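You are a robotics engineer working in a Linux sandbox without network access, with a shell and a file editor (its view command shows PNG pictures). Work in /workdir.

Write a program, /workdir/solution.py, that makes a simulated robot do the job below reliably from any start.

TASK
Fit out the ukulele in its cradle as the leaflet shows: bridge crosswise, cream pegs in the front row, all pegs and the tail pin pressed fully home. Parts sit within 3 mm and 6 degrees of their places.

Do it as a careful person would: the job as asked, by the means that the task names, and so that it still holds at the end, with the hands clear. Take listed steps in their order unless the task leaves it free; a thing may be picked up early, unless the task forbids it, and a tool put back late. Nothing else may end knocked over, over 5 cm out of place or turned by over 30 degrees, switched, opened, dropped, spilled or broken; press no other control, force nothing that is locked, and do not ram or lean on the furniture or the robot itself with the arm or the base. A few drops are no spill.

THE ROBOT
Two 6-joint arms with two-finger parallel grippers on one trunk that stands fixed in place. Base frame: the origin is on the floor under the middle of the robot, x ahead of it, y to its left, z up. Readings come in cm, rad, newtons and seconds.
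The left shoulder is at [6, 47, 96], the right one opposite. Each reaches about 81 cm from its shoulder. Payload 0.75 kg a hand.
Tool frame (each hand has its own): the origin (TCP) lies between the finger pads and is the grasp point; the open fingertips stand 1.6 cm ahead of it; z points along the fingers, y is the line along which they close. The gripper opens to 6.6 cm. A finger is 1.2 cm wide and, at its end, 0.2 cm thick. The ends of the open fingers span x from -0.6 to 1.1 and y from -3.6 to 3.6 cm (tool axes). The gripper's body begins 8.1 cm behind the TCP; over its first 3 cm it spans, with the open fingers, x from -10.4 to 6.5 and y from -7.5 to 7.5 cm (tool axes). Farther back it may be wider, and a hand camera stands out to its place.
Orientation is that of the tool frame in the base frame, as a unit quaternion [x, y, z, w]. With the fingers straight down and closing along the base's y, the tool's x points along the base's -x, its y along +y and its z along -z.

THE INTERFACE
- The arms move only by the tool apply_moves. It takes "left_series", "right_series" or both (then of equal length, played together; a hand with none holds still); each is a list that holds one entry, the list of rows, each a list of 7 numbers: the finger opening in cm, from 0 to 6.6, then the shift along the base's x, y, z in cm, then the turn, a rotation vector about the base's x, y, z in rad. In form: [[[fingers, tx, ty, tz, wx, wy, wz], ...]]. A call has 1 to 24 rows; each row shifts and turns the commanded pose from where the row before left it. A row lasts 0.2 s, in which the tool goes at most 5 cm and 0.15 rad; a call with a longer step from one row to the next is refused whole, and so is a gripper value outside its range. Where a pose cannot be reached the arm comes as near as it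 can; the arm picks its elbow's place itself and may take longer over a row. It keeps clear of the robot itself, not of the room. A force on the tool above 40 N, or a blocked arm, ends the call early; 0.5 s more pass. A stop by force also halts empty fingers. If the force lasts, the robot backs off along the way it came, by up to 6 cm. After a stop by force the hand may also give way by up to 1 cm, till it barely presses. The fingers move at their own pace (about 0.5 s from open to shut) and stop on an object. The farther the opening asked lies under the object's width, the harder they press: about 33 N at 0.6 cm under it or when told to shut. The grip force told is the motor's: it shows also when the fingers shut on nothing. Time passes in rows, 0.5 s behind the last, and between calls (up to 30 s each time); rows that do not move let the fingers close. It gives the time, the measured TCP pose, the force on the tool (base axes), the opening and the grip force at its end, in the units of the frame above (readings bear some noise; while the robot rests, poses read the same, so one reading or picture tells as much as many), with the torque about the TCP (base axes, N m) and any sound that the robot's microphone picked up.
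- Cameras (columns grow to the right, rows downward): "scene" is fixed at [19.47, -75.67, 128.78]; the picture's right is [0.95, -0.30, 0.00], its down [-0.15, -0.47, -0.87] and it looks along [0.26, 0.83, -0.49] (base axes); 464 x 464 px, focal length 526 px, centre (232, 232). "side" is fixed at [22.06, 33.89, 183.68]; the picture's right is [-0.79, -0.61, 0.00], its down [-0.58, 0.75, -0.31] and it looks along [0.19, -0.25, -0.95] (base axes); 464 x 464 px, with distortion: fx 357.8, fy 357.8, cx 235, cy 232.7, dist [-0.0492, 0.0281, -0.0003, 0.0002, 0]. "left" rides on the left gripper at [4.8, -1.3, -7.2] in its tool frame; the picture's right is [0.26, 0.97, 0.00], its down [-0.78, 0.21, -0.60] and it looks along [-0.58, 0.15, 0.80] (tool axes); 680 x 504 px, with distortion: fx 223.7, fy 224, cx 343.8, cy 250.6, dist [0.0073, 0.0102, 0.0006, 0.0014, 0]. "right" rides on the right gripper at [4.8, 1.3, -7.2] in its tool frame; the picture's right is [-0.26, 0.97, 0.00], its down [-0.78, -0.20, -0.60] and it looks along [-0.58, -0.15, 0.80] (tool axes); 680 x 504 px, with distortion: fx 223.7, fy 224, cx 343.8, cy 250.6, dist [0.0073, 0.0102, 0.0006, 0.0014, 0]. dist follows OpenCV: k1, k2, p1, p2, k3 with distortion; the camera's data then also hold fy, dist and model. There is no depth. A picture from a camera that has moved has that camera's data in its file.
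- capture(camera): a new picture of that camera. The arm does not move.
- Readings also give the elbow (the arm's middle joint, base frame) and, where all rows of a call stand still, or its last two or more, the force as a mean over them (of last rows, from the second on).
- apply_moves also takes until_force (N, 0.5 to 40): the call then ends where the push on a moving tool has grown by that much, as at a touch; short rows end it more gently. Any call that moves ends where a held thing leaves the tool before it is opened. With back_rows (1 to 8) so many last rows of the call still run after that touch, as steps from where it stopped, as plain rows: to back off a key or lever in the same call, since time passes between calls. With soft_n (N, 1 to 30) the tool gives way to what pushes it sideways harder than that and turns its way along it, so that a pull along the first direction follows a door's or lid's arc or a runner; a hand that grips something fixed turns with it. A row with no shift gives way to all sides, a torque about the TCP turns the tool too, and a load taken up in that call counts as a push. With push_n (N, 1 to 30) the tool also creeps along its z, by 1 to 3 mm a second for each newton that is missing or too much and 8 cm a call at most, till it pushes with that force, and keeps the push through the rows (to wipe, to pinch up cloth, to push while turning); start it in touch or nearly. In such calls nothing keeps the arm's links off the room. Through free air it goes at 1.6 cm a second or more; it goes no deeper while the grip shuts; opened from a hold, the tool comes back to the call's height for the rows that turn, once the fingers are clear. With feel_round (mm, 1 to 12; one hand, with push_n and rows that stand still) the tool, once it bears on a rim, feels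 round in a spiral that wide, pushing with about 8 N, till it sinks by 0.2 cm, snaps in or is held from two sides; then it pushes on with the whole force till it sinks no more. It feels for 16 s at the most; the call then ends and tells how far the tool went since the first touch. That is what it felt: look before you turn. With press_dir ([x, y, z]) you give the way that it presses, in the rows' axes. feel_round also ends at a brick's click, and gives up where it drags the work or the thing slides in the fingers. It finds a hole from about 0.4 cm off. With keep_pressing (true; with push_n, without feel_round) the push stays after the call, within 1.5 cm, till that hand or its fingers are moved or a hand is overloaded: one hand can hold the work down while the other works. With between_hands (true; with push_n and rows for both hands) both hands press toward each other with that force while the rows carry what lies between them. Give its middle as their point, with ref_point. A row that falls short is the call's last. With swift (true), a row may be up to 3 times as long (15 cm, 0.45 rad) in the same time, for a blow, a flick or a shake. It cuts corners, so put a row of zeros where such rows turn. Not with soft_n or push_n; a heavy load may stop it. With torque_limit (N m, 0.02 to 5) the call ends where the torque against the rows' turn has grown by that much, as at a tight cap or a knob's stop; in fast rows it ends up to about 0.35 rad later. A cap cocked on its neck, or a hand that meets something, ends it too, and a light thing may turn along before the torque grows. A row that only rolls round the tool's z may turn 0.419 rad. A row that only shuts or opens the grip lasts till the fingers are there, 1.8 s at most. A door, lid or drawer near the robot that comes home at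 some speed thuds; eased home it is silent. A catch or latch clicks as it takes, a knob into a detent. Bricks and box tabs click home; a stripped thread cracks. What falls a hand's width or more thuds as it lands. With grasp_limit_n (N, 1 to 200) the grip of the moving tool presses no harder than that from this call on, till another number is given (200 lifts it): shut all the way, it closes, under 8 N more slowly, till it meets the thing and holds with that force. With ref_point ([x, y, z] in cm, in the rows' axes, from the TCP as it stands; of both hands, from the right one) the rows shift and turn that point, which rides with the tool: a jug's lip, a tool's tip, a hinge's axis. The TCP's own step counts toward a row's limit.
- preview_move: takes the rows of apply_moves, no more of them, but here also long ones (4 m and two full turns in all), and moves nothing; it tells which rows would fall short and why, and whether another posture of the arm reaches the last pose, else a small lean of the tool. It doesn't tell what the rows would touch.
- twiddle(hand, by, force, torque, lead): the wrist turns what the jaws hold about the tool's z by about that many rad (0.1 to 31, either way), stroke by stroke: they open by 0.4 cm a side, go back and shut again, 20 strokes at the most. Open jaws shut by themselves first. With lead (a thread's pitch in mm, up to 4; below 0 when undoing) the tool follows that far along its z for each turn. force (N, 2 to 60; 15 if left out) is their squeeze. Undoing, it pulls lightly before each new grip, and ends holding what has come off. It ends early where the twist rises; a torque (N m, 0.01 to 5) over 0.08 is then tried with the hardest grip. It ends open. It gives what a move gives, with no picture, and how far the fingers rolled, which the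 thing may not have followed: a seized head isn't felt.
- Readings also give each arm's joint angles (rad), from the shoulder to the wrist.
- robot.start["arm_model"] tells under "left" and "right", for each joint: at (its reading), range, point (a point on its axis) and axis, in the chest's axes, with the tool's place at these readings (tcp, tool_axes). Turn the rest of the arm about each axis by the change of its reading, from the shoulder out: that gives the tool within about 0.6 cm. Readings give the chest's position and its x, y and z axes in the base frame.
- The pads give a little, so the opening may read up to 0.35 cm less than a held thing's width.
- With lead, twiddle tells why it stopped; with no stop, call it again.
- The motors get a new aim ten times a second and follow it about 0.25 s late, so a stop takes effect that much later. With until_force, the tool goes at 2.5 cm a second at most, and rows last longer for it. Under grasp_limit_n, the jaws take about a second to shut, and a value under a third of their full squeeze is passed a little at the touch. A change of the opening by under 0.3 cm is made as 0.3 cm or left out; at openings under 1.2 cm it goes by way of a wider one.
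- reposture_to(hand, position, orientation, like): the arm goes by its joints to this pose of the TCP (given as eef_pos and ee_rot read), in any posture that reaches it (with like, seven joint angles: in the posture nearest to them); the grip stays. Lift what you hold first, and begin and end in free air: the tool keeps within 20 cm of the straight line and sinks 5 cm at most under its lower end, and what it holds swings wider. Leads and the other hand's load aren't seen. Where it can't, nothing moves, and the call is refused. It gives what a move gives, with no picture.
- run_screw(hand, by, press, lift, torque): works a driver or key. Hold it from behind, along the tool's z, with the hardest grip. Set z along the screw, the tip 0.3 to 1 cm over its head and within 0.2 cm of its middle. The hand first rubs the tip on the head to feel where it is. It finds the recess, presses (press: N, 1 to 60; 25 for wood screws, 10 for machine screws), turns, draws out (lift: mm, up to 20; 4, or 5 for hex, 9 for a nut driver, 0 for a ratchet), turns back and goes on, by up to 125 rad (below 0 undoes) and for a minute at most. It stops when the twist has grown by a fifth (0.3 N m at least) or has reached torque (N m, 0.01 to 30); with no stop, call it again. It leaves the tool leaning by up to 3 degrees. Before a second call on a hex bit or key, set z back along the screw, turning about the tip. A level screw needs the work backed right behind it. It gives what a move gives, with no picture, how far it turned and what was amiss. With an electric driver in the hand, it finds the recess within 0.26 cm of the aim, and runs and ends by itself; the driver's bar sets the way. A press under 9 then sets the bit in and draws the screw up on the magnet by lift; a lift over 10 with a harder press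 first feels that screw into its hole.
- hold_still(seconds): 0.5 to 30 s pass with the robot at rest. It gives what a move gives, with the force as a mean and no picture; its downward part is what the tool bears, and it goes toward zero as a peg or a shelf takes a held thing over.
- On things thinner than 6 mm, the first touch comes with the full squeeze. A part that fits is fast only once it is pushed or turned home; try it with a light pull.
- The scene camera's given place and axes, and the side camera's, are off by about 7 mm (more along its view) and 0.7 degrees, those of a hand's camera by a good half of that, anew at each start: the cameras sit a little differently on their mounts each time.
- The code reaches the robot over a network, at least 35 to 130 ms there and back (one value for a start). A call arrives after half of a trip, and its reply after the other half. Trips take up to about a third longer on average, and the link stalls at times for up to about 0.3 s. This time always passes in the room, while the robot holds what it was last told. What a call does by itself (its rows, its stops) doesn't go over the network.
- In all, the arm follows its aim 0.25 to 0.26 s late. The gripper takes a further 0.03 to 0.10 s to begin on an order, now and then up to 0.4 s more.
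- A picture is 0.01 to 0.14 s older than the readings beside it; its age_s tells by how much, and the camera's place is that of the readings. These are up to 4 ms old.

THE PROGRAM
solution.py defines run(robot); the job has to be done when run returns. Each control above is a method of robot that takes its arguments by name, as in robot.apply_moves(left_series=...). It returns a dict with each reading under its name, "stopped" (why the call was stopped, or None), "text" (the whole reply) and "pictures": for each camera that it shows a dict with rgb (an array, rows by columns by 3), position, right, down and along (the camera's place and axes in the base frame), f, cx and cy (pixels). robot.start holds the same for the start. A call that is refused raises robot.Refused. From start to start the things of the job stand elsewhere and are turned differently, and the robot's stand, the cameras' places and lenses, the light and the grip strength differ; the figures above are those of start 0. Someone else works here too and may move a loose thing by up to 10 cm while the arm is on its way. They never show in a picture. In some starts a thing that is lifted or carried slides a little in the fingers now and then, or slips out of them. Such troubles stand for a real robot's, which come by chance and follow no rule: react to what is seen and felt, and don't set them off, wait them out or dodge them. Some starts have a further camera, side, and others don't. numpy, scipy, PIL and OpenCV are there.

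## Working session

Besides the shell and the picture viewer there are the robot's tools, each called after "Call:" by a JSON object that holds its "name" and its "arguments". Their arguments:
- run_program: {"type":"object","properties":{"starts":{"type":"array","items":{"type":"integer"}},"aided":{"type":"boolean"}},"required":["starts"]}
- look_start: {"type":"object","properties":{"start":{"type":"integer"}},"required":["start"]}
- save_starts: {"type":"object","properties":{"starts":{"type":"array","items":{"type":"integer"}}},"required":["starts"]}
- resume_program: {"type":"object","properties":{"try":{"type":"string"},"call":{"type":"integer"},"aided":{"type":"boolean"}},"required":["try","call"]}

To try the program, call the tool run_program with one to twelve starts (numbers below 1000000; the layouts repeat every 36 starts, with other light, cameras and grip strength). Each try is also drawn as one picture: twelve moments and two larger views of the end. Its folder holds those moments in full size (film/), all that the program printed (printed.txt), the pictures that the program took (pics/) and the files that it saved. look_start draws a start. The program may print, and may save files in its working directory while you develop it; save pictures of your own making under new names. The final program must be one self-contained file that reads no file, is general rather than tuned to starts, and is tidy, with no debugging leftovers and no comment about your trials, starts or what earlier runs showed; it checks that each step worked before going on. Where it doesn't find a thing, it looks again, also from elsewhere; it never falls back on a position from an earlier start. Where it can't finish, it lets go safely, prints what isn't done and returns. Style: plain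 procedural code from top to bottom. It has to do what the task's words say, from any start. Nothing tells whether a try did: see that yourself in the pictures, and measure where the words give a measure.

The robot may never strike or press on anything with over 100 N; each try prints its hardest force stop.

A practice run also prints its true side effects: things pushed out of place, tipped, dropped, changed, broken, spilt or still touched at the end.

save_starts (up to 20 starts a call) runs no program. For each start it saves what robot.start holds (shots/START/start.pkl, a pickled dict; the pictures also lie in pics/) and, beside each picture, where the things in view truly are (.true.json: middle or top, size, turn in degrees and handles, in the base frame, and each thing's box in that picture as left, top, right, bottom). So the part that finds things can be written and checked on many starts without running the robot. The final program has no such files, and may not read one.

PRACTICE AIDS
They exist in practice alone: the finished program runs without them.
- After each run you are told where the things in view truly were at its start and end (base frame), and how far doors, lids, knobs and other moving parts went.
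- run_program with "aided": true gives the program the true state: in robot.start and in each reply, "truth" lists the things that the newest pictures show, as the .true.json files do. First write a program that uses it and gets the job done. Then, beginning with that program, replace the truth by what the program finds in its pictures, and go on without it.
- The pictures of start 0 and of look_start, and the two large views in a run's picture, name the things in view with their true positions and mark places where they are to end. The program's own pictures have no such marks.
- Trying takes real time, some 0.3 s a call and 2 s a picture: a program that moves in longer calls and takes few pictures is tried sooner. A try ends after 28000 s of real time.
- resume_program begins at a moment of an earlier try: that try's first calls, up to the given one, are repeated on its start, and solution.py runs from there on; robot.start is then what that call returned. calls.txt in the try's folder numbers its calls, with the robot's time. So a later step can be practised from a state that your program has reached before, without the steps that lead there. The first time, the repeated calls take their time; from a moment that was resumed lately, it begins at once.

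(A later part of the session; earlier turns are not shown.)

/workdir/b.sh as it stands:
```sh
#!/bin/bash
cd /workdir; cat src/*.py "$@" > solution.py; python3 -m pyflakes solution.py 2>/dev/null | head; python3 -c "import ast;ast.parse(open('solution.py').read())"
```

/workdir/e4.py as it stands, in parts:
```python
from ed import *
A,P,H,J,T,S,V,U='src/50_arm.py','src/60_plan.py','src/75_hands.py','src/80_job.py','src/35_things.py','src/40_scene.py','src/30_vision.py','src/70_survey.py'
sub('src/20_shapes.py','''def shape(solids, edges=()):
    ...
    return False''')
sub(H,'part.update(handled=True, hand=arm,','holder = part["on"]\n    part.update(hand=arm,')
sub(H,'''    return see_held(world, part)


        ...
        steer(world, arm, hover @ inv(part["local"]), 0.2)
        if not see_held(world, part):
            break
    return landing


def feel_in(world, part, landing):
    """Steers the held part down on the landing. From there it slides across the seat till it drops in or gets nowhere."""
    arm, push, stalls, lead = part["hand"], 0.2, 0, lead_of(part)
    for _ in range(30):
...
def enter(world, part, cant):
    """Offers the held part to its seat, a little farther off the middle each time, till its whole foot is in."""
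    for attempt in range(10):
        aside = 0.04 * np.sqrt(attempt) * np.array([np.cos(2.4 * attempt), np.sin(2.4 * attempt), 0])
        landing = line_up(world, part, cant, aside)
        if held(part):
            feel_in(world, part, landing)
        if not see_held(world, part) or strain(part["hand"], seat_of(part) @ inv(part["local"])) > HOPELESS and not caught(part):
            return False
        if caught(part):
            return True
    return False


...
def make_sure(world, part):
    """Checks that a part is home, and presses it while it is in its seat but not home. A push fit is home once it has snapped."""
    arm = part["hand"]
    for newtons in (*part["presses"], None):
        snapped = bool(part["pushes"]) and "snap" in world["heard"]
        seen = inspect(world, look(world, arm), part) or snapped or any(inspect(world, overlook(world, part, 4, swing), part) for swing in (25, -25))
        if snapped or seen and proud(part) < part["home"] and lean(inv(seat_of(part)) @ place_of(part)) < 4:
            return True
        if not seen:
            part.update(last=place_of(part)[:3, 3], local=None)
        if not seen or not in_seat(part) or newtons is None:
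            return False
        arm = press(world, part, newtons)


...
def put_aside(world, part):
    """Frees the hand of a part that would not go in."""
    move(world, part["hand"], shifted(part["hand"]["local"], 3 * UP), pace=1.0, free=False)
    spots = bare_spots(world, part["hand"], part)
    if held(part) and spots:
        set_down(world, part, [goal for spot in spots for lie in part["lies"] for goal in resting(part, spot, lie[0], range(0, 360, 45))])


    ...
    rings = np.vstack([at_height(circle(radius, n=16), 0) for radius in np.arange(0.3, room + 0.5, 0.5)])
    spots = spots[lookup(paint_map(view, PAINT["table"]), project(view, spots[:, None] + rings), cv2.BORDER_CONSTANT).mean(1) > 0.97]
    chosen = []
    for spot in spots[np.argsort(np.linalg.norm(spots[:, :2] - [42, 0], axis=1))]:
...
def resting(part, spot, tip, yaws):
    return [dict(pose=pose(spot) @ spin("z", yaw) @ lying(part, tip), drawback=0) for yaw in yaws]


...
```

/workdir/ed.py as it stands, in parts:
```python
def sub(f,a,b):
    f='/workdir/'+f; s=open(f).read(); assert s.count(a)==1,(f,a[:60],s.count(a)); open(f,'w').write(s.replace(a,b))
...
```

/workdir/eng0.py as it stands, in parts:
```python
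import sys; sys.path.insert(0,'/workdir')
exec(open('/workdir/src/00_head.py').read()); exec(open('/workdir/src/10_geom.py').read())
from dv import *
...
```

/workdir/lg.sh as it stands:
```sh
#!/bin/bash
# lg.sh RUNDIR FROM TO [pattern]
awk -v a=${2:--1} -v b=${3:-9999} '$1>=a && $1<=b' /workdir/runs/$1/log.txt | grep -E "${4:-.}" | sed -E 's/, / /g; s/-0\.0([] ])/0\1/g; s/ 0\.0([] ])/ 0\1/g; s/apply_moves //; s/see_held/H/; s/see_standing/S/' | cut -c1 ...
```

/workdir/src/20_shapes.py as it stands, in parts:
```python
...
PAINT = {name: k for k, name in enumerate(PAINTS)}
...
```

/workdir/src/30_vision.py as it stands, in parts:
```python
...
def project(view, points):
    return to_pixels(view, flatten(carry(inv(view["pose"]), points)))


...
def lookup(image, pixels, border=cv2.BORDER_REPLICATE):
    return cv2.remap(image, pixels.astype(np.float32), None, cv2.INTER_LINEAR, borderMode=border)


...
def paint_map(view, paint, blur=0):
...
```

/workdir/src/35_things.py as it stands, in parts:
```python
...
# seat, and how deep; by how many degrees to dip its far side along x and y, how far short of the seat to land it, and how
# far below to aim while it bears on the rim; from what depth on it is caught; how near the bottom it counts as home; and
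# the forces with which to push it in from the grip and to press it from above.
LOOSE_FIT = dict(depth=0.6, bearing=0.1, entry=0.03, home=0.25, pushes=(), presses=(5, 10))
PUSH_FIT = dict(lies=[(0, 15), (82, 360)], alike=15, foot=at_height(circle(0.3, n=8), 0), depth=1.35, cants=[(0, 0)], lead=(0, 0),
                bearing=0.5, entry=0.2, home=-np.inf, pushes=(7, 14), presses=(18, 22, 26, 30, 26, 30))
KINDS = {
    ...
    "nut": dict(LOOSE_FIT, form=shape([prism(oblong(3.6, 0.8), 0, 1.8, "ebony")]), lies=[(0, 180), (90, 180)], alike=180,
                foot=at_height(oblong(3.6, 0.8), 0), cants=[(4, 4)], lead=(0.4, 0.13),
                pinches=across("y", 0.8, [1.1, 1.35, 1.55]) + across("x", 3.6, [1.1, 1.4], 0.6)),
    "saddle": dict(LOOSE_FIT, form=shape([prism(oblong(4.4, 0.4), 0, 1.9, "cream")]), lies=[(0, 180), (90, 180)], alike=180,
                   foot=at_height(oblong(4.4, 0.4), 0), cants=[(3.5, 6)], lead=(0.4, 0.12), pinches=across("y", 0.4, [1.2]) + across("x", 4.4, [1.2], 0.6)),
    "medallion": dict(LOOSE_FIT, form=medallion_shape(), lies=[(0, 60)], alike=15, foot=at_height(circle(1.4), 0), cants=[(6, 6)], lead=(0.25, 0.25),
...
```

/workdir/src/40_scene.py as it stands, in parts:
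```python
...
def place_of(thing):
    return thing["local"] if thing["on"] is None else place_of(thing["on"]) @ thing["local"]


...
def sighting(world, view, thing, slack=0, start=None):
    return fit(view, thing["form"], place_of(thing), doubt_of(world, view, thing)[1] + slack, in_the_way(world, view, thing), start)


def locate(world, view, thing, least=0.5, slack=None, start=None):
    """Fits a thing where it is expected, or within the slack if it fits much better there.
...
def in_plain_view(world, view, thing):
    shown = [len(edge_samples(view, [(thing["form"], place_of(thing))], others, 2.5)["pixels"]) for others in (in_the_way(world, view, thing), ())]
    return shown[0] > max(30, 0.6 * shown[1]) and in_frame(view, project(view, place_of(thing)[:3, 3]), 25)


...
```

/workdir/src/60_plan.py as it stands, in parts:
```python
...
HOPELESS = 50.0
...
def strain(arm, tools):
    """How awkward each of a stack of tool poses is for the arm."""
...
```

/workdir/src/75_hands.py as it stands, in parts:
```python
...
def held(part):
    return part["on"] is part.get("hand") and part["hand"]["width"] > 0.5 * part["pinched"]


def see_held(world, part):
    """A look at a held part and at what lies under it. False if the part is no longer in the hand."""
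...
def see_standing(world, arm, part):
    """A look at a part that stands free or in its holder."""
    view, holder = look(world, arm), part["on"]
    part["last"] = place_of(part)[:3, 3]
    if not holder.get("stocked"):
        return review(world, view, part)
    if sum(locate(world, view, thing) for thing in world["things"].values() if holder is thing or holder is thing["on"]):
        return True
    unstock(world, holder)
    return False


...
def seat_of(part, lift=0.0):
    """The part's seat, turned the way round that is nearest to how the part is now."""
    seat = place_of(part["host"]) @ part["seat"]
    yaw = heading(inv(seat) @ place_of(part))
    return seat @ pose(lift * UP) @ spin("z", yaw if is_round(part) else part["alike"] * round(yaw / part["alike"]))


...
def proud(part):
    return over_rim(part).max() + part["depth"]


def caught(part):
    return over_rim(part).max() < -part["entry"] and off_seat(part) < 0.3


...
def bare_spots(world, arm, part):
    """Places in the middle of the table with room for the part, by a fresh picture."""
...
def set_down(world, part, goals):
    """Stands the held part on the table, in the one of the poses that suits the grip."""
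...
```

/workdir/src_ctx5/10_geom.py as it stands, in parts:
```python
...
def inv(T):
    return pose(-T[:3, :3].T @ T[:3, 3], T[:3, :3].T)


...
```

```bash
cd /workdir && W=150 ./lg.sh 018_start8 13 57
```

```text
13 S True [44.04 -0.82 74.74] uku 0.84/156 fre 0.73/269 fre 0.73/269
14 S True [44.04 -0.83 74.74] uku 0.37/81 fre 0.71/251 fre 0.71/251
15 H -11.75 -12.33 h -1.22 -0.73 r -1.8 -1.3 +8.5 F [13 -10 -10] w 4.08 [-5.8 0.08 6.59] uku 0.53/93 fre 0.64/143 fre 0.67/138
15 pick fretboard True left cost 7.51 w 4.2 tilt 34.34 False
16 H -2.88 -4.37 h +2.33 +2.61 r +5.3 -8.5 -0.8 F [-22 11 2] w 4.08 [-6.51 0.12 7.21] uku 0.98/284 fre 0.48/107 fre 0.76/181
17 H -0.16 -0.41 h +2.09 +2.26 r +5.7 -8.3 -0.7 F [-28 12 2] w 4.08 [-6.51 0.1 7.22] uku 0.81/325 fre 0.77/181 fre 0.76/179
18 H -0.15 -0.01 h +0.65 +0.76 r +6.4 -7.1 0 F [22 -10 -8] w 4.08 [-6.51 0.1 7.23] uku 0.86/336 fre 0.78/180 fre 0.76/176
18 line_up 3 -0.15 -0.01 h +0.65 +0.76 r +6.4 -7.1 -0.0
18 sink 0.33 -0.10 +0.00 h +0.38 +0.51 r +6.6 -7.2 -0.2 [9 -4 2]
18 sink 0.2 +0.07 +0.13 h +0.39 +0.50 r +6.6 -7.3 +0.3 [7 -2 3]
18 sink 0.35 +0.12 +0.06 h +0.36 +0.47 r +6.7 -7.4 +0.3 [6 -2 4]
18 sink 0.5 -0.17 -0.13 h -0.16 +0.01 r +6.4 -6.7 -0.2 [-3 2 3]
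18 sink 0.2 -0.04 -0.09 h -0.16 -0.01 r +6.7 -7.1 -0.3 [11 -5 5]
18 sink 0.35 -0.04 -0.09 h -0.13 -0.00 r +6.6 -7.1 -0.2 [1 0 6]
18 sink 0.4 -0.03 -0.10 h -0.14 -0.01 r +6.6 -7.1 -0.2 [-13 7 6]
18 sink 0.4 +0.04 -0.07 h -0.16 -0.02 r +6.9 -7.5 -0.4 [4 0 6]
18 sink 0.4 +0.06 -0.06 h -0.13 -0.02 r +6.9 -7.6 -0.3 [3 0 6]
19 H -0.11 -0.16 h +0.00 +0.07 r +6.6 -7.7 -0.5 F [3 0 6] w 4.08 [-6.53 0.1 7.21] uku 0.87/389 fre 0.76/180 fre 0.77/180
19 enter ----- fretboard False 13
22 find fretboard True [48.23 7.82 74.26] 7.55
23 S True [48.21 7.8 74.29] fre 0.57/59 fre 0.35/16 fre 0.66/194
24 S True [48.2 7.79 74.27] fre 0.70/185 fre 0.67/196 fre 0.67/197
25 H -14.21 -3.15 h -1.75 -1.56 r -0.8 -0.7 +66.1 F [7 -12 -11] w 4.1 [-6.48 0.01 5.81] uku 0.72/66 fre 0.67/159 fre 0.66/157
25 pick fretboard True left cost 11.16 w 4.2 tilt 29.45 False
26 H -2.84 -3.19 h +2.35 +2.45 r +6.3 -8.3 +0.1 F [6 -3 5] w 4.1 [-6.45 0.02 5.89] uku 0.98/295 fre 0.47/107 fre 0.54/113
27 H -0.27 -0.34 h +2.01 +2.01 r +6.0 -7.3 -1.1 F [-29 16 1] w 4.1 [-6.46 0.02 5.91] uku 0.88/310 fre 0.52/116 fre 0.58/122
28 H +0.10 +0.03 h +0.67 +0.70 r +6.1 -7.6 +0.3 F [-29 16 2] w 4.1 [-6.46 0.03 5.93] uku 0.85/327 fre 0.49/108 fre 0.55/115
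28 line_up 3 +0.10 +0.03 h +0.67 +0.70 r +6.1 -7.6 +0.3
28 sink 0.33 +0.22 +0.01 h +0.66 +0.68 r +6.3 -7.8 -0.1 [-12 6 2]
28 sink 0.35 +0.24 -0.07 h +0.59 +0.64 r +6.2 -7.9 -0.2 [4 -1 5]
28 sink 0.3 +0.19 -0.04 h +0.38 +0.41 r +6.0 -7.5 +0.1 [-8 5 3]
28 sink 0.2 +0.12 -0.07 h +0.23 +0.24 r +6.0 -7.3 +0.1 [6 -3 2]
28 sink 0.2 -0.03 -0.13 h +0.10 +0.12 r +5.8 -7.0 -0.1 [-3 0 2]
28 sink 0.2 -0.06 -0.12 h +0.04 +0.07 r +5.8 -6.9 -0.1 [-17 7 3]
28 sink 0.2 -0.05 +0.08 h +0.04 +0.05 r +5.8 -6.9 +0.1 [-4 0 2]
28 sink 0.35 -0.06 +0.06 h +0.02 +0.03 r +5.8 -6.9 +0.1 [-2 0 4]
28 sink 0.5 -0.07 +0.01 h -0.02 -0.01 r +5.7 -6.8 +0.1 [0 1 5]
28 sink 0.65 -0.07 -0.00 h -0.04 -0.03 r +5.7 -6.8 +0.1 [-11 6 6]
28 sink 0.5 -0.02 +0.02 h -0.15 -0.12 r +5.8 -6.9 +0.1 [-25 13 4]
28 sink 0.2 +0.02 +0.05 h -0.25 -0.22 r +6.0 -7.0 0 [1 -1 4]
28 sink 0.2 +0.03 +0.06 h -0.28 -0.25 r +6.0 -7.1 0 [3 0 4]
28 sink 0.35 +0.09 +0.08 h -0.52 -0.50 r +5.9 -7.4 +0.1 [20 -9 5]
29 H -0.04 -0.01 h -0.47 -0.37 r +5.5 -7.4 0 F [20 -9 5] w 4.1 [-6.5 0.02 5.9] uku 0.84/325 fre 0.50/108 fre 0.61/128
29 enter ----- fretboard True 18
29 sink 0.25 +0.05 +0.07 h -0.51 -0.44 r +5.6 -7.3 +0.1 [-15 7 1]
29 sink 0.4 +0.06 +0.06 h -0.53 -0.45 r +5.6 -7.4 +0.0 [20 -9 7]
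29 sink 0.55 +0.06 +0.08 h -0.53 -0.51 r +5.8 -7.2 +0.1 [-24 13 5]
29 push_in 3 +0.06 +0.08 h -0.53 -0.51 r +5.8 -7.2 +0.1
30 inspect fretboard False proud 0.2 -0.00 +0.00 h -0.70 -0.70 r +0.0 0 0 uku 0.85/309 fre 0.49/140 fre 0.53/154
31 inspect fretboard False proud 0.2 -0.00 +0.00 h -0.70 -0.70 r 0 +0.0 0 uku 0.75/551 fre 0.54/381 fre 0.55/382
31 call 129 {'stopped': 'stopped in row 19 (left hand): the force on the tool passed its limit at 40 N (the readings are from after the stop); the com
32 inspect fretboard True proud 0.1 -0.01 +0.00 h -0.82 -0.80 r -1.5 +2.0 0 uku 0.89/139 fre 0.59/305 fre 0.59/309
32 fit_part ===== fretboard True 78 calls; now 130 t 223.7 cpu 32.5 wall 244.26
34 S True [40.72 26.67 74.03] uku 0.50/99 nut 0.78/58 nut 0.78/58
35 S True [40.72 26.66 74.03] uku 0.65/91 nut 0.73/59 nut 0.73/59
36 H -20.61 +36.17 h -1.10 -1.09 r +0.3 +0.3 +89.0 F [-3 1 -10] w 0.68 [0.7 0.02 2.71] uku 0.64/109 nut 0.75/38 nut 0.73/38
36 pick nut True left cost 4.27 w 0.8 tilt 20.0 True
37 H -13.46 +11.52 h -1.76 -1.75 r +0.4 +0.3 +89.4 F [-20 19 4] w 0.68 [0.69 0.03 2.73] uku 0.85/79 nut 0.84/42
38 H -13.12 +11.46 h -2.62 -2.62 r -0.1 +0.1 -89.4 F [-14 12 4] w 0.68 [0.68 0.03 2.75] uku 0.92/79 nut 0.76/38 nut 0.76/39
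38 sink 0.25 -13.11 +11.62 h -3.27 -3.26 r +0.3 -0.1 +89.9 [5 -4 5]
38 sink 0.25 -13.24 +11.78 h -3.81 -3.77 r +0.8 -0.1 +89.9 [-11 9 4]
38 sink 0.25 -13.23 +11.77 h -3.82 -3.78 r 0 +0.8 -90.0 [-5 4 4]
38 sink 0.4 -13.27 +11.81 h -3.81 -3.76 r +1.0 +0.1 +90.0 [-8 6 7]
38 sink 0.55 -13.27 +11.80 h -3.82 -3.78 r +1.0 +0.1 +90.0 [-9 7 8]
39 set_down True [48.0 2.0 74.04] [47.72 2.28 74.08] 4.72 uku 0.66/102 nut 0.83/65 nut 0.83/65
40 S True [47.73 2.26 74.09] uku 0.87/148 nut 0.80/68 nut 0.80/68
41 S True [47.73 2.27 74.09] uku 0.59/71 nut 0.71/54 nut 0.71/54
42 H -13.05 +11.91 h -0.36 -0.15 r -4.3 +0.1 +89.4 F [16 16 -9] w 0.68 [1.26 0.02 2.66] uku 0.68/86 nut 0.67/34 nut 0.72/42
42 pick nut True right cost 4.08 w 0.8 tilt 40.86 False
43 H -0.43 +0.23 h +1.60 +1.92 r -3.6 +4.3 +1.3 F [4 5 4] w 0.68 [1.22 0.02 2.67] uku 0.91/441 nut 0.74/37 nut 0.69/34
44 H -0.26 -0.19 h +0.67 +0.86 r -4.6 +2.2 -3.3 F [-19 -18 3] w 0.68 [1.18 -0.09 2.65] uku 0.91/421 nut 0.56/28 nut 0.86/43
45 H -0.23 -0.15 h +0.68 +0.98 r -4.3 +3.8 -0.2 F [-1 -1 -8] w 0.68 [1.16 -0.09 2.68] uku 0.94/465 nut 0.78/38 nut 0.85/45
45 line_up 6 -0.23 -0.15 h +0.68 +0.98 r -4.3 +3.8 -0.2
45 sink 0.34 -0.31 -0.17 h +0.32 +0.63 r -4.3 +4.0 -0.3 [-16 -15 4]
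45 sink 0.2 -0.34 -0.17 h +0.16 +0.48 r -4.6 +4.1 +0.1 [-20 -16 5]
45 sink 0.2 -0.34 -0.20 h +0.02 +0.35 r -4.6 +4.2 0 [-13 -13 5]
45 sink 0.2 -0.29 -0.16 h +0.01 +0.32 r -4.3 +4.0 -0.2 [2 0 4]
45 sink 0.35 -0.28 -0.15 h -0.04 +0.27 r -4.6 +4.0 +0.2 [-2 -4 5]
45 sink 0.2 -0.29 -0.13 h -0.04 +0.27 r -4.5 +4.0 +0.1 [-19 -16 6]
45 sink 0.1 -0.28 -0.12 h -0.07 +0.25 r -4.2 +4.1 -0.2 [-10 -9 5]
45 sink 0.1 -0.23 -0.12 h -0.07 +0.24 r -4.1 +4.1 -0.2 [-12 -11 5]
45 sink 0.1 -0.17 -0.11 h -0.07 +0.24 r -4.1 +4.0 -0.2 [-16 -14 6]
45 sink 0.1 -0.02 -0.05 h -0.05 +0.24 r -3.5 +3.7 -0.4 [-8 -8 7]
45 sink 0.1 -0.02 -0.04 h -0.06 +0.23 r -3.4 +3.8 -0.4 [-16 -14 8]
45 sink 0.1 +0.03 +0.08 h -0.06 +0.21 r -2.9 +3.6 -0.6 [-2 3 10]
45 sink 0.1 +0.04 +0.09 h -0.07 +0.20 r -2.8 +3.6 -0.6 [-14 -11 9]
45 sink 0.1 +0.05 +0.13 h -0.09 +0.17 r -2.6 +3.6 -0.6 [-16 -9 10]
45 sink 0.1 +0.05 +0.13 h -0.10 +0.16 r -2.6 +3.6 -0.6 [-16 -11 10]
45 sink 0.1 +0.08 +0.17 h -0.14 +0.12 r -2.2 +3.6 -0.7 [-6 0 13]
46 H -0.10 +0.03 h -0.28 +0.22 r -5.7 +6.8 -0.2 F [-6 0 13] w 0.7 [1.24 -0.14 2.71] uku 0.94/441 nut 0.61/20 nut 0.87/39
47 H -0.18 -0.04 h +0.74 +1.06 r -3.0 +4.5 +2.2 F [20 19 -7] w 0.68 [1.26 -0.04 2.66] uku 0.93/444 nut 0.92/45
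48 H -0.22 -0.08 h +0.71 +1.02 r -3.8 +4.1 +0.1 F [3 4 4] w 0.68 [1.26 -0.04 2.67] uku 0.92/422 nut 0.84/43
48 line_up 8 -0.22 -0.08 h +0.71 +1.02 r -3.8 +4.1 +0.1
48 sink 0.36 -0.31 -0.07 h +0.49 +0.81 r -3.8 +4.2 +0.1 [2 2 5]
48 sink 0.25 -0.38 +0.02 h +0.45 +0.77 r -3.8 +4.2 +0.2 [1 2 5]
48 sink 0.35 -0.48 -0.01 h +0.08 +0.42 r -4.0 +4.5 +0.1 [-10 -10 3]
48 sink 0.2 -0.53 -0.05 h -0.06 +0.28 r -4.1 +4.6 +0.1 [-4 -4 5]
48 sink 0.2 -0.52 -0.03 h -0.10 +0.24 r -4.0 +4.5 +0.1 [-1 0 4]
48 sink 0.1 -0.51 -0.02 h -0.11 +0.23 r -4.0 +4.5 0 [-9 -8 7]
48 sink 0.1 -0.37 +0.06 h -0.09 +0.23 r -3.2 +4.4 -0.1 [-2 -1 5]
48 sink 0.1 -0.33 +0.07 h -0.12 +0.20 r -3.3 +4.3 -0.1 [-20 -19 6]
48 sink 0.1 -0.11 +0.06 h -0.16 +0.14 r -2.8 +4.1 -0.1 [3 4 6]
48 sink 0.1 -0.11 +0.06 h -0.19 +0.11 r -2.8 +4.2 -0.1 [-6 -5 5]
48 sink 0.1 -0.11 +0.06 h -0.21 +0.09 r -2.5 +4.2 -0.4 [-9 -8 9]
48 sink 0.1 -0.09 +0.07 h -0.21 +0.09 r -2.5 +4.1 -0.2 [-14 -9 9]
48 sink 0.1 -0.07 +0.09 h -0.24 +0.06 r -2.3 +4.2 -0.2 [-6 0 12]
48 sink 0.1 -0.07 +0.10 h -0.26 +0.04 r -2.3 +4.2 -0.2 [-11 -6 11]
48 sink 0.1 -0.05 +0.12 h -0.29 +0.01 r -2.2 +4.2 -0.2 [-14 -6 14]
48 sink 0.1 -0.04 +0.13 h -0.31 -0.01 r -2.1 +4.2 -0.1 [-13 -4 13]
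49 H -0.15 +0.09 h -0.23 +0.08 r -2.2 +4.4 +0.0 F [-13 -4 13] w 0.68 [1.28 -0.04 2.63] uku 0.91/426 nut 0.67/24 nut 0.71/25
50 H -0.05 -0.14 h +0.64 +0.93 r -4.0 +3.7 -0.1 F [-17 -18 4] w 0.68 [1.27 -0.04 2.66] uku 0.93/449 nut 0.84/42
50 line_up 3 -0.05 -0.14 h +0.64 +0.93 r -4.0 +3.7 -0.1
50 sink 0.32 -0.18 -0.23 h +0.27 +0.59 r -4.3 +4.2 -0.3 [-18 -18 4]
50 sink 0.2 -0.19 -0.07 h +0.27 +0.58 r -4.2 +4.0 -0.1 [4 2 4]
50 sink 0.35 -0.33 -0.06 h -0.03 +0.28 r -4.7 +4.0 +0.2 [-8 -9 4]
50 sink 0.2 -0.52 -0.05 h -0.13 +0.23 r -5.2 +4.5 +0.4 [-16 -16 4]
50 sink 0.2 -0.50 -0.04 h -0.12 +0.22 r -5.0 +4.4 +0.1 [-8 -7 6]
50 sink 0.1 -0.46 -0.03 h -0.12 +0.22 r -4.9 +4.3 -0.1 [-9 -8 6]
50 sink 0.1 -0.42 +0.01 h -0.16 +0.18 r -4.7 +4.3 +0.0 [-11 -8 6]
50 sink 0.1 -0.35 +0.04 h -0.18 +0.15 r -4.5 +4.3 +0.1 [-9 -7 6]
50 sink 0.1 -0.17 +0.04 h -0.26 +0.04 r -3.8 +4.0 +0.0 [3 6 7]
50 sink 0.2 -0.16 +0.05 h -0.27 +0.03 r -3.7 +4.0 +0.0 [-2 0 5]
50 sink 0.1 -0.16 +0.04 h -0.28 +0.02 r -3.8 +4.0 +0.0 [-16 -16 6]
50 sink 0.1 -0.15 +0.05 h -0.29 +0.02 r -3.6 +4.2 +0.0 [-19 -17 7]
50 sink 0.1 -0.15 +0.06 h -0.30 +0.01 r -3.6 +4.2 -0.1 [-18 -12 9]
50 sink 0.1 -0.15 +0.06 h -0.31 +0.00 r -3.6 +4.2 -0.1 [-14 -8 10]
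50 sink 0.1 -0.14 +0.07 h -0.32 -0.01 r -3.4 +4.2 -0.1 [-10 -3 12]
50 sink 0.1 -0.13 +0.06 h -0.31 -0.01 r -3.4 +4.1 -0.2 [-9 -1 12]
50 sink 0.1 -0.12 +0.07 h -0.32 -0.02 r -3.4 +4.1 -0.2 [-24 -16 11]
51 H -0.12 +0.05 h -0.29 +0.01 r -3.5 +4.1 -0.1 F [-24 -16 11] w 0.68 [1.27 -0.04 2.67] uku 0.91/428 nut 0.67/24 nut 0.85/23
52 H +0.01 +0.04 h +0.78 +1.07 r -3.8 +3.8 +0.0 F [4 5 5] w 0.68 [1.26 -0.04 2.67] uku 0.94/448 nut 0.82/41
52 line_up 3 +0.01 +0.04 h +0.78 +1.07 r -3.8 +3.8 +0.0
52 sink 0.39 -0.26 -0.03 h +0.01 +0.35 r -4.3 +4.3 0 [-11 -12 3]
52 sink 0.2 -0.36 +0.00 h -0.14 +0.21 r -4.4 +4.5 +0.0 [-9 -9 7]
52 sink 0.2 -0.39 -0.01 h -0.13 +0.22 r -4.7 +4.5 +0.1 [-11 -11 6]
52 sink 0.1 -0.36 +0.01 h -0.14 +0.21 r -4.8 +4.5 +0.1 [-19 -18 7]
52 sink 0.1 -0.29 +0.04 h -0.15 +0.19 r -4.4 +4.4 +0.0 [2 3 7]
52 sink 0.1 -0.17 +0.05 h -0.26 +0.06 r -4.0 +4.3 -0.1 [-4 -3 6]
52 sink 0.2 -0.16 +0.05 h -0.27 +0.05 r -4.0 +4.3 -0.1 [-12 -11 8]
52 sink 0.1 -0.11 +0.05 h -0.26 +0.06 r -3.8 +4.3 -0.2 [-14 -12 9]
52 sink 0.1 -0.10 +0.04 h -0.29 +0.03 r -3.7 +4.3 -0.2 [-15 -11 11]
52 sink 0.1 -0.06 +0.07 h -0.34 -0.02 r -3.6 +4.3 0 [-3 5 14]
52 sink 0.1 -0.05 +0.09 h -0.34 -0.02 r -3.4 +4.2 -0.2 [-7 1 14]
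52 sink 0.1 -0.04 +0.10 h -0.34 -0.04 r -3.2 +4.2 -0.2 [-7 0 14]
52 sink 0.1 -0.03 +0.12 h -0.36 -0.04 r -3.1 +4.4 0 [-16 -8 17]
52 sink 0.1 -0.01 +0.13 h -0.37 -0.06 r -2.9 +4.3 0 [-8 0 16]
52 sink 0.1 +0.01 +0.14 h -0.36 -0.05 r -2.6 +4.3 -0.2 [-12 -2 16]
53 H -0.12 +0.08 h -0.39 +0.23 r -3.2 +9.2 +0.4 F [-12 -2 16] w 0.68 [1.26 -0.06 2.57] uku 0.89/435 nut 0.49/17 nut 0.77/27
54 H -0.27 -0.17 h +0.65 +0.75 r -3.8 +1.0 -3.3 F [18 16 -8] w 0.68 [1.32 -0.13 2.64] uku 0.89/433 nut 0.53/25 nut 0.77/37
55 H -0.25 -0.01 h +0.77 +1.06 r -3.7 +3.9 -0.1 F [-2 0 -6] w 0.68 [1.31 -0.13 2.65] uku 0.94/466 nut 0.83/40
55 line_up 6 -0.25 -0.01 h +0.77 +1.06 r -3.7 +3.9 -0.1
55 sink 0.38 -0.22 +0.01 h +0.66 +0.95 r -3.7 +3.9 0 [-1 -1 5]
55 sink 0.33 -0.36 -0.03 h +0.27 +0.60 r -4.1 +4.3 +0.3 [-15 -14 4]
55 sink 0.2 -0.37 -0.05 h +0.22 +0.56 r -4.1 +4.4 +0.2 [-3 -1 4]
55 sink 0.35 -0.41 -0.22 h -0.02 +0.32 r -4.5 +4.5 +0.0 [-8 -8 5]
55 sink 0.2 -0.48 -0.13 h -0.13 +0.21 r -4.8 +4.4 +0.2 [-11 -12 5]
55 sink 0.2 -0.47 -0.15 h -0.13 +0.21 r -4.6 +4.5 +0.1 [-12 -11 6]
55 sink 0.1 -0.49 -0.12 h -0.14 +0.22 r -4.5 +4.7 +0.0 [-7 -6 6]
55 sink 0.1 -0.33 -0.09 h -0.17 +0.16 r -3.8 +4.4 -0.3 [1 1 5]
55 sink 0.1 -0.31 -0.08 h -0.17 +0.15 r -3.7 +4.4 -0.4 [-11 -12 6]
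55 sink 0.1 -0.23 -0.07 h -0.16 +0.17 r -3.4 +4.4 -0.6 [-19 -18 8]
55 sink 0.1 -0.11 -0.06 h -0.27 +0.03 r -2.9 +4.2 -0.7 [-2 -1 7]
55 sink 0.2 -0.10 -0.05 h -0.29 +0.02 r -2.8 +4.3 -0.8 [-8 -6 9]
55 sink 0.1 -0.09 -0.03 h -0.31 -0.01 r -2.4 +4.3 -1.0 [-3 -1 9]
55 sink 0.1 -0.06 -0.03 h -0.33 -0.03 r -2.4 +4.2 -0.9 [-8 -4 10]
55 sink 0.1 -0.05 -0.00 h -0.45 -0.14 r -1.9 +4.4 -0.9 [-4 1 13]
55 sink 0.2 -0.06 +0.01 h -0.49 -0.19 r -1.6 +4.5 -1.1 [-14 -6 14]
55 sink 0.1 -0.04 +0.02 h -0.52 -0.22 r -1.3 +4.5 -1.3 [-11 -2 15]
56 H -0.07 -0.03 h -0.47 -0.18 r -1.3 +4.3 -1.4 F [-11 -2 15] w 0.68 [1.29 -0.13 2.69] uku 0.90/448 nut 0.64/16 nut 0.71/22
56 enter ----- nut True 112
56 sink 0.25 -0.05 -0.00 h -0.45 -0.17 r -1.0 +4.2 -1.4 [-9 -2 16]
56 sink 0.4 -0.05 -0.01 h -0.46 -0.18 r -1.0 +4.2 -1.4 [-10 -3 15]
56 sink 0.55 -0.04 -0.01 h -0.47 -0.20 r -0.9 +4.1 -1.4 [-8 -1 16]
56 push_in 3 -0.04 -0.01 h -0.47 -0.20 r -0.9 +4.1 -1.4
56 call 289 {'stopped': 'stopped in row 1 (right hand): the force on the tool passed its limit at 40 N (the readings are from after the stop); the com
57 inspect nut True proud 0.07 -0.00 +0.01 h -0.56 -0.53 r -0.9 +0.2 +0.1 uku 0.99/348 nut 0.89/40
57 fit_part ===== nut True 161 calls; now 291 t 428.8 cpu 46.42 wall 489.66
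```

```bash
cd /workdir && W=160 ./lg.sh 018_start0 36 47 | grep -v sink; echo; W=160 ./lg.sh 018_start0 149 163 | grep -v sink; echo;  W=160 ./lg.sh 018_start8 66 104 | grep -v sink
```

```text
36 S True [43.99 37.97 74.51] uku 0.52/166 blo 0.94/253 sad 0.02/1
37 S True [43.99 37.97 74.51] uku 0.23/42 blo 0.94/259 sad 0.00/0
37 H -16.82 +15.62 h -1.56 -1.54 r -0.2 +0.3 +0.2 F [-3 2 -9] w 0 [0.61 0 2.78] 
37 pick saddle False left cost 1.55 w 0.4 tilt 11.73 False
38 find saddle True [44.06 43.51 74.51] 0.07
39 S True [44.03 43.55 74.5] uku 0.60/121 blo 0.95/282 sad 0.95/41
40 S True [44.03 43.54 74.5] uku 0.52/58 blo 0.94/304 sad 1.00/48
41 H -16.62 +21.23 h -1.47 -1.45 r -0.9 +0.2 -1.7 F [-2 -1 -10] w 0.33 [0.65 -0.01 2.65] uku 0.55/98 sou 0.85/74 sad 0.91/53
41 pick saddle True left cost 1.79 w 0.4 tilt 11.75 False
42 H -0.10 -0.05 h +1.28 +1.54 r +5.4 +2.9 -0.5 F [-26 14 1] w 0.33 [0.62 -0.01 2.64] uku 0.94/1021 sou 0.87/217 sad 0.90/52
43 H -0.17 +0.14 h +0.79 +1.08 r +6.1 +3.3 -0.1 F [-16 9 1] w 0.33 [0.62 -0.01 2.64] uku 0.94/998 sou 0.91/215 sad 0.84/49
43 line_up 2 -0.17 +0.14 h +0.79 +1.08 r +6.1 +3.3 -0.1
44 H -0.25 +0.07 h -0.64 +0.00 r +8.0 +7.7 +0.3 F [21 -10 12] w 0.34 [0.72 0.04 2.61] sou 0.82/180 sad 0.69/24 sad 0.88/30
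45 H -0.27 +0.13 h +0.68 +0.97 r +5.4 +3.4 +0.1 F [8 -4 -2] w 0.33 [0.72 0.01 2.58] sou 0.81/196 sad 0.77/48 sad 0.91/50
45 line_up 6 -0.27 +0.13 h +0.68 +0.97 r +5.4 +3.4 +0.1
46 H +0.09 -0.08 h -0.59 -0.33 r +4.9 +3.0 +0.3 F [6 -2 8] w 0.33 [0.73 0.01 2.56] sou 0.35/73 sad 0.64/23 sad 0.76/26
46 enter ----- saddle True 33
46 push_in 3 +0.14 -0.04 h -0.63 -0.38 r +5.3 +2.9 +0.3
47 inspect saddle True proud 0.19 -0.00 +0.00 h -0.51 -0.41 r +0.1 -1.2 +0.3 uku 0.95/888 sou 0.80/235 sad 0.81/38
47 fit_part ===== saddle True 64 calls; now 224 t 378.7 cpu 41.41 wall 416.93

149 S True [42.11 -30.47 74.43] uku 0.76/68 rac 1.00/260 cre 0.66/29
150 S True [42.11 -30.47 74.43] uku 0.71/53 rac 0.99/281 cre 0.67/36
150 call 637 {'stopped': 'stopped in row 7 (right hand): the held thing left the tool; the commanded pose is now the measured one' 'stopped in row 7 (right hand
150 H -18.80 -0.60 h -0.60 -0.59 r 0 +0.9 +0.0 F [0 -1 1] w 0 [0.82 0 4.28] 
150 pick cream peg 4 False right cost 0.03 w 1.6 tilt 10.02 False
151 find cream peg 4 True [42.15 -30.58 74.42] 0.02
152 S True [42.15 -30.59 74.42] uku 0.44/78 rac 1.00/325 cre 0.85/33
153 S True [42.2 -30.58 74.42] uku 0.59/45 rac 1.00/289 cre 0.67/35
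154 H -18.52 -0.62 h -0.47 -0.47 r +0.0 +0.4 +0.0 F [0 -1 -10] w 1.43 [0.8 0 4.24] uku 0.86/73 cre 0.60/27 cre 0.65/29
154 pick cream peg 4 True right cost 0.04 w 1.6 tilt 10.02 False
155 H -0.05 +0.19 h +1.72 +1.73 r +0.5 +0.8 0 F [4 2 5] w 1.43 [0.79 0 4.25] uku 0.76/180 cre 0.82/37
156 H +0.29 +0.04 h +0.75 +0.75 r +0.1 +0.3 0 F [3 1 4] w 1.43 [0.78 0 4.25] uku 0.76/176 cre 0.85/38
156 line_up 2 +0.29 +0.04 h +0.75 +0.75 r +0.1 +0.3 -0.0
157 H +0.04 +0.03 h -0.39 -0.38 r -0.3 +0.9 0 F [-12 -6 8] w 1.43 [0.78 -0.01 4.27] uku 0.60/139 cre 0.88/30
157 enter ----- cream peg 4 True 11
158 H +0.04 +0.02 h -0.44 -0.44 r -0.2 -0.1 +0.0 F [11 6 4] w 1.43 [0.78 -0.01 4.27] uku 0.55/141 cre 0.88/30
158 push_in 4 -0.32 -0.13 h -1.06 -1.05 r +0.0 +0.4 -0.0
159 inspect cream peg 4 True proud 0.26 +0.01 +0.00 h -1.11 -1.09 r +0.4 -1.5 0 uku 0.86/87 cre 0.91/43
161 call 677 {'heard': 'snap'}
161 press 18
162 inspect cream peg 4 True proud 0.16 +0.01 -0.01 h -1.21 -1.19 r -0.5 -2.4 0 uku 0.64/144 cre 0.93/39
162 fit_part ===== cream peg 4 True 52 calls; now 681 t 1071.4 cpu 90.14 wall 1288.74

67 S True [44.51 -35.75 74.44] cre 0.00/0 cre 0.00/0 cre 0.53/8
68 S True [44.52 -35.75 74.44] cre 0.00/0 cre 0.00/0 cre 0.00/0
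69 H -63.73 -24.84 h -0.67 -0.66 r +0.3 0 0 F [-2 -1 -10] w 1.62 [0.65 0 3.73] uku 0.76/55 tai 0.78/65 tai 0.76/64
69 pick tail pin True right cost 0.04 w 1.8 tilt 10.0 True
70 H -41.47 -0.81 h -1.46 -1.45 r +0.8 -0.3 0 F [3 2 5] w 1.62 [0.65 0 3.74] uku 0.87/75 tai 0.77/58 tai 0.81/60
71 H -41.56 -1.25 h -2.87 -2.87 r -0.2 +0.2 0 F [-10 -13 4] w 1.62 [0.65 0 3.74] uku 0.85/74 tai 0.76/58 tai 0.78/60
72 set_down True [38.0 -4.0 74.04] [36.72 -5.23 74.66] 82.0 tai 0.79/29 tai 0.44/29 tai 0.69/25
73 S True [37.52 -3.87 74.04] tai 0.42/19 tai 0.45/16 tai 0.95/59
73 pick tail pin False left cost 1.96 w 1.8 tilt 49.96 False
74 S True [37.49 -3.88 74.04] tai 0.43/29 tai 0.32/23 tai 0.64/52
75 S True [37.5 -3.86 74.04] tai 0.23/18 tai 0.15/13 tai 0.67/63
76 H -12.99 -39.65 h -0.99 -0.98 r -0.1 +0.5 +0.0 F [-3 3 -9] w 1.66 [0.8 0.02 3.63] uku 0.49/26 tai 0.67/55 tai 0.67/57
76 pick tail pin True left cost 0.01 w 1.8 tilt 14.97 False
77 H +0.11 -0.54 h +1.68 +1.69 r -0.3 -0.7 0 F [-22 4 1] w 1.66 [0.79 0.02 3.63] uku 0.78/369 tai 0.72/62 tai 0.83/75
78 H -0.08 -0.03 h +0.73 +0.73 r 0 -0.1 0 F [-21 4 2] w 1.66 [0.78 0.03 3.62] uku 0.75/333 tai 0.66/59 tai 0.65/63
78 line_up 2 -0.08 -0.03 h +0.73 +0.73 r 0 -0.1 -0.0
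79 H -0.09 -0.03 h -0.47 -0.46 r -0.3 +0.6 +0.0 F [-16 4 3] w 1.66 [0.77 0.04 3.63] uku 0.72/291 tai 0.78/64 tai 0.81/67
79 enter ----- tail pin True 10
80 H -0.01 +0.01 h -1.34 -1.33 r -0.3 0 +0.0 F [18 -4 13] w 1.64 [0.76 0.04 3.62] uku 0.68/275 tai 0.69/56 tai 0.67/55
80 push_in 4 -0.18 +0.07 h -1.32 -1.32 r +0.4 +0.4 -0.0
81 inspect tail pin True proud 0.12 +0.00 +0.01 h -1.24 -1.23 r -1.0 -0.2 +0.0 uku 0.85/414 tai 0.85/79
83 press 18
84 inspect tail pin True proud 0.2 +0.00 +0.00 h -1.15 -1.15 r +0.4 -0.4 +0.0 uku 0.91/680 tai 0.92/86
86 call 417 {'heard': 'snap'}
86 press 22
87 inspect tail pin True proud 0.1 -0.00 +0.00 h -1.26 -1.25 r +0.3 -1.1 0 uku 0.90/714 tai 0.79/72 tai 0.85/77
87 fit_part ===== tail pin True 87 calls; now 421 t 636.4 cpu 63.75 wall 719.84
88 S True [46.28 23.31 74.03] uku 0.74/304 med 0.82/122 med 0.82/122
89 S True [46.28 23.31 74.04] uku 0.69/115 med 0.86/130 med 0.86/130
90 H -19.98 -0.43 h -0.98 -0.96 r -0.3 -0.2 +0.0 F [15 -5 -9] w 2.64 [0.88 0 2.2] uku 0.69/172 med 0.91/131
90 pick medallion 1 True left cost 0.99 w 2.8 tilt 29.17 False
91 H -0.24 -0.27 h +1.41 +1.71 r -1.3 +6.1 -0.1 F [5 -1 5] w 2.64 [0.89 -0.01 2.19] uku 0.92/675 med 0.79/102 med 0.80/106
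92 H -0.14 -0.12 h +0.66 +0.95 r -0.3 +6.0 0 F [-22 11 3] w 2.64 [0.89 -0.01 2.19] uku 0.91/685 med 0.79/102 med 0.78/103
92 line_up 2 -0.14 -0.12 h +0.66 +0.95 r -0.3 +6.0 -0.0
93 H -0.09 -0.03 h -0.47 -0.15 r -0.2 +6.6 0 F [-10 5 5] w 2.64 [0.9 -0.01 2.17] uku 0.88/584 med 0.93/103
93 enter ----- medallion 1 True 11
93 push_in 4 +0.04 +0.03 h -0.61 -0.29 r -0.2 +6.5 -0.0
94 inspect medallion 1 True proud 0.23 -0.01 -0.02 h -0.44 -0.37 r +0.2 -1.4 0 uku 0.97/681 med 0.94/122
94 fit_part ===== medallion 1 True 31 calls; now 452 t 680.3 cpu 67.36 wall 769.81
95 S True [37.38 40.12 74.04] uku 0.52/40 med 0.88/130 med 0.88/130
96 S True [37.38 40.12 74.04] uku 0.30/14 med 0.84/125 med 0.84/125
96 H -31.54 +11.17 h -1.12 -1.09 r -0.5 +0.1 +0.0 F [-3 0 -10] w 0 [0.71 0 2.53] 
96 pick medallion 2 False left cost 0.61 w 2.8 tilt 13.88 False
97 find medallion 2 True [37.93 39.01 74.04] 0.01
98 S True [37.91 38.99 74.04] uku 0.00/0 med 0.85/121 med 0.85/121
99 S True [37.89 38.98 74.04] uku 0.00/0 med 0.83/126 med 0.83/126
100 H -30.73 +10.53 h -1.24 -1.20 r +0.7 +0.5 +0.0 F [-3 2 -10] w 2.64 [0.68 -0.02 2.53] uku 0.00/0 med 0.89/134
100 pick medallion 2 True left cost 0.59 w 2.8 tilt 13.88 False
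101 H -0.04 -0.34 h +1.29 +1.66 r +0.3 +7.7 +0.3 F [2 0 6] w 2.64 [0.69 -0.03 2.53] uku 0.96/559 med 0.81/115
102 H -0.00 -0.07 h +0.80 +1.10 r -0.4 +6.2 +0.2 F [27 -19 -5] w 2.64 [0.69 -0.03 2.52] uku 0.97/582 med 0.81/114
102 line_up 2 -0.00 -0.07 h +0.80 +1.10 r -0.4 +6.2 +0.2
103 H -0.03 -0.01 h -0.46 -0.15 r -0.6 +6.4 +0.2 F [-12 7 6] w 2.64 [0.7 -0.04 2.51] uku 0.95/473 med 0.92/113
103 enter ----- medallion 2 True 11
103 push_in 3 -0.01 +0.09 h -0.51 -0.20 r -0.3 +6.5 +0.2
104 inspect medallion 2 True proud 0.22 -0.00 -0.02 h -0.45 -0.38 r +1.1 -0.9 0 uku 0.97/629 med 0.92/113
104 fit_part ===== medallion 2 True 42 calls; now 494 t 748.0 cpu 71.37 wall 839.74
```

```bash
cd /workdir && rm -rf src_ctx6 && cp -r src src_ctx6 && cat ed.py && cat > e5.py <<'EOF'
from ed import *
sub('75_hands', '''        if not see_held(world, part) or strain(part["hand"], seat_of(part) @ inv(part["local"])) > HOPELESS and not caught(part):
            return False
        if caught(part):
            return True
    return False
''', '''        if not see_held(world, part):
            return False
        if caught(part):
            return True
        if strain(part["hand"], landing @ inv(part["local"])) > HOPELESS:
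            break
    return False
''')
sub('75_hands', '''    if sum(locate(world, view, thing) for thing in world["things"].values() if holder is thing or holder is thing["on"]):
        return True
''', '''    shown = sum(locate(world, view, thing) for thing in world["things"].values() if holder is thing or holder is thing["on"])
    if shown and not (in_plain_view(world, view, part) and sighting(world, view, part)["share"] < 0.2):
        return True
''')
sub('75_hands', '''    holder = part["on"]
    part.update(hand=arm, pinched=plan["width"])
''', '''    holder = part["on"]
    part.update(hand=arm, pinched=plan["width"], origins=[dict(pose=place_of(part), drawback=0)] * (holder is world["things"]["table"]))
''')
sub('75_hands', '''    spots = bare_spots(world, part["hand"], part)
    if held(part) and spots:
        set_down(world, part, [goal for spot in spots for lie in part["lies"] for goal in resting(part, spot, lie[0], range(0, 360, 45))])
''', '''    goals = part["origins"] or [goal for spot in bare_spots(world, part["hand"], part) for goal in resting(part, spot, 0, range(0, 360, 45))]
    set_down(world, part, goals)
''')
sub('75_hands', '''    spots = spots[lookup(paint_map(view, PAINT["table"]), project(view, spots[:, None] + rings), cv2.BORDER_CONSTANT).mean(1) > 0.97]
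''', '''    bare = lookup(paint_map(view, PAINT["table"]), project(view, spots[:, None] + rings), cv2.BORDER_CONSTANT).mean(1)
    spots = spots[bare > bare.max() - 0.03]
''')
sub('75_hands', '''    for newtons in (*part["presses"], None):
''', '''    for k, newtons in enumerate((*part["presses"], None)):
''')
sub('75_hands', '''seen and proud(part) < part["home"] and lean''', '''seen and k >= part["wedges"] and proud(part) < part["home"] and lean''')
sub('35_things', '''# far below to aim while it bears on the rim; from what depth on it is caught; how near the bottom it counts as home; and
# the forces with which to push it in from the grip and to press it from above.
LOOSE_FIT = dict(depth=0.6, bearing=0.1, entry=0.03, home=0.25, pushes=(), presses=(5, 10))''',
'''# far below to aim while it bears on the rim; from what depth on it is caught; how near the bottom it counts as home; whether
# it may wedge short of that; and the forces with which to push it in from the grip and to press it from above.
LOOSE_FIT = dict(depth=0.6, bearing=0.1, entry=0.03, home=0.27, wedges=False, pushes=(), presses=(6, 10))''')
sub('35_things', '''home=-np.inf, pushes''', '''home=-np.inf, wedges=True, pushes''')
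sub('35_things', '''lead=(0.4, 0.13),
''', '''lead=(0.4, 0.13), wedges=True,
''')
sub('35_things', '''lead=(0.4, 0.12), pinches''', '''lead=(0.4, 0.12), wedges=True,
                   pinches''')
EOF
python3 e5.py && ./b.sh dev/hooks.py && cat b.sh
```

```text
def sub(f,a,b):
    f='/workdir/'+f; s=open(f).read(); assert s.count(a)==1,(f,a[:60],s.count(a)); open(f,'w').write(s.replace(a,b))
def cut(f,a,b,new=''):
    """replace from the start of a up to the start of b"""
    f='/workdir/'+f; s=open(f).read(); assert s.count(a)==1,(f,a,s.count(a)); i=s.index(a); j=s.index(b,i+1) if b else len(s); open(f,'w').write(s[:i]+new+s[j:])Traceback (most recent call last):
  File "/workdir/e5.py", line 2, in <module>
    sub('75_hands', '''        if not see_held(world, part) or strain(part["hand"], seat_of(part) @ inv(part["local"])) > HOPELESS and not caught(part):
    ~~~^^^^^^^^^^^^^^^^^^^^^^^^^^^^^^^^^^^^^^^^^^^^^^^^^^^^^^^^^^^^^^^^^^^^^^^^^^^^^^^^^^^^^^^^^^^^^^^^^^^^^^^^^^^^^^^^^^^^^^^^^^^^^^^^^^^^^^^^^^^^^^^^^
                return False
                ^^^^^^^^^^^^
    ...<9 lines>...
        return False
        ^^^^^^^^^^^^
    ''')
    ^^^^
  File "/workdir/ed.py", line 2, in sub
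    f='/workdir/'+f; s=open(f).read(); assert s.count(a)==1,(f,a[:60],s.count(a)); open(f,'w').write(s.replace(a,b))
                       ~~~~^^^
FileNotFoundError: [Errno 2] No such file or directory: '/workdir/75_hands'
```

```bash
cd /workdir && cat > ed.py <<'EOF'
import os
def path(f):
    return '/workdir/'+f if os.path.exists('/workdir/'+f) else '/workdir/src/'+f+'.py'
def sub(f,a,b):
    f=path(f); s=open(f).read(); assert s.count(a)==1,(f,a[:60],s.count(a)); open(f,'w').write(s.replace(a,b))
def cut(f,a,b,new=''):
    """replace from the start of a up to the start of b"""
    f=path(f); s=open(f).read(); assert s.count(a)==1,(f,a,s.count(a)); i=s.index(a); j=s.index(b,i+1) if b else len(s); open(f,'w').write(s[:i]+new+s[j:])
EOF
python3 e5.py 2>&1 | tail -3 && ./b.sh dev/hooks.py && cat b.sh
```

```text
#!/bin/bash
cd /workdir; cat src/*.py "$@" > solution.py; python3 -m pyflakes solution.py 2>/dev/null | head; python3 -c "import ast;ast.parse(open('solution.py').read())"
```

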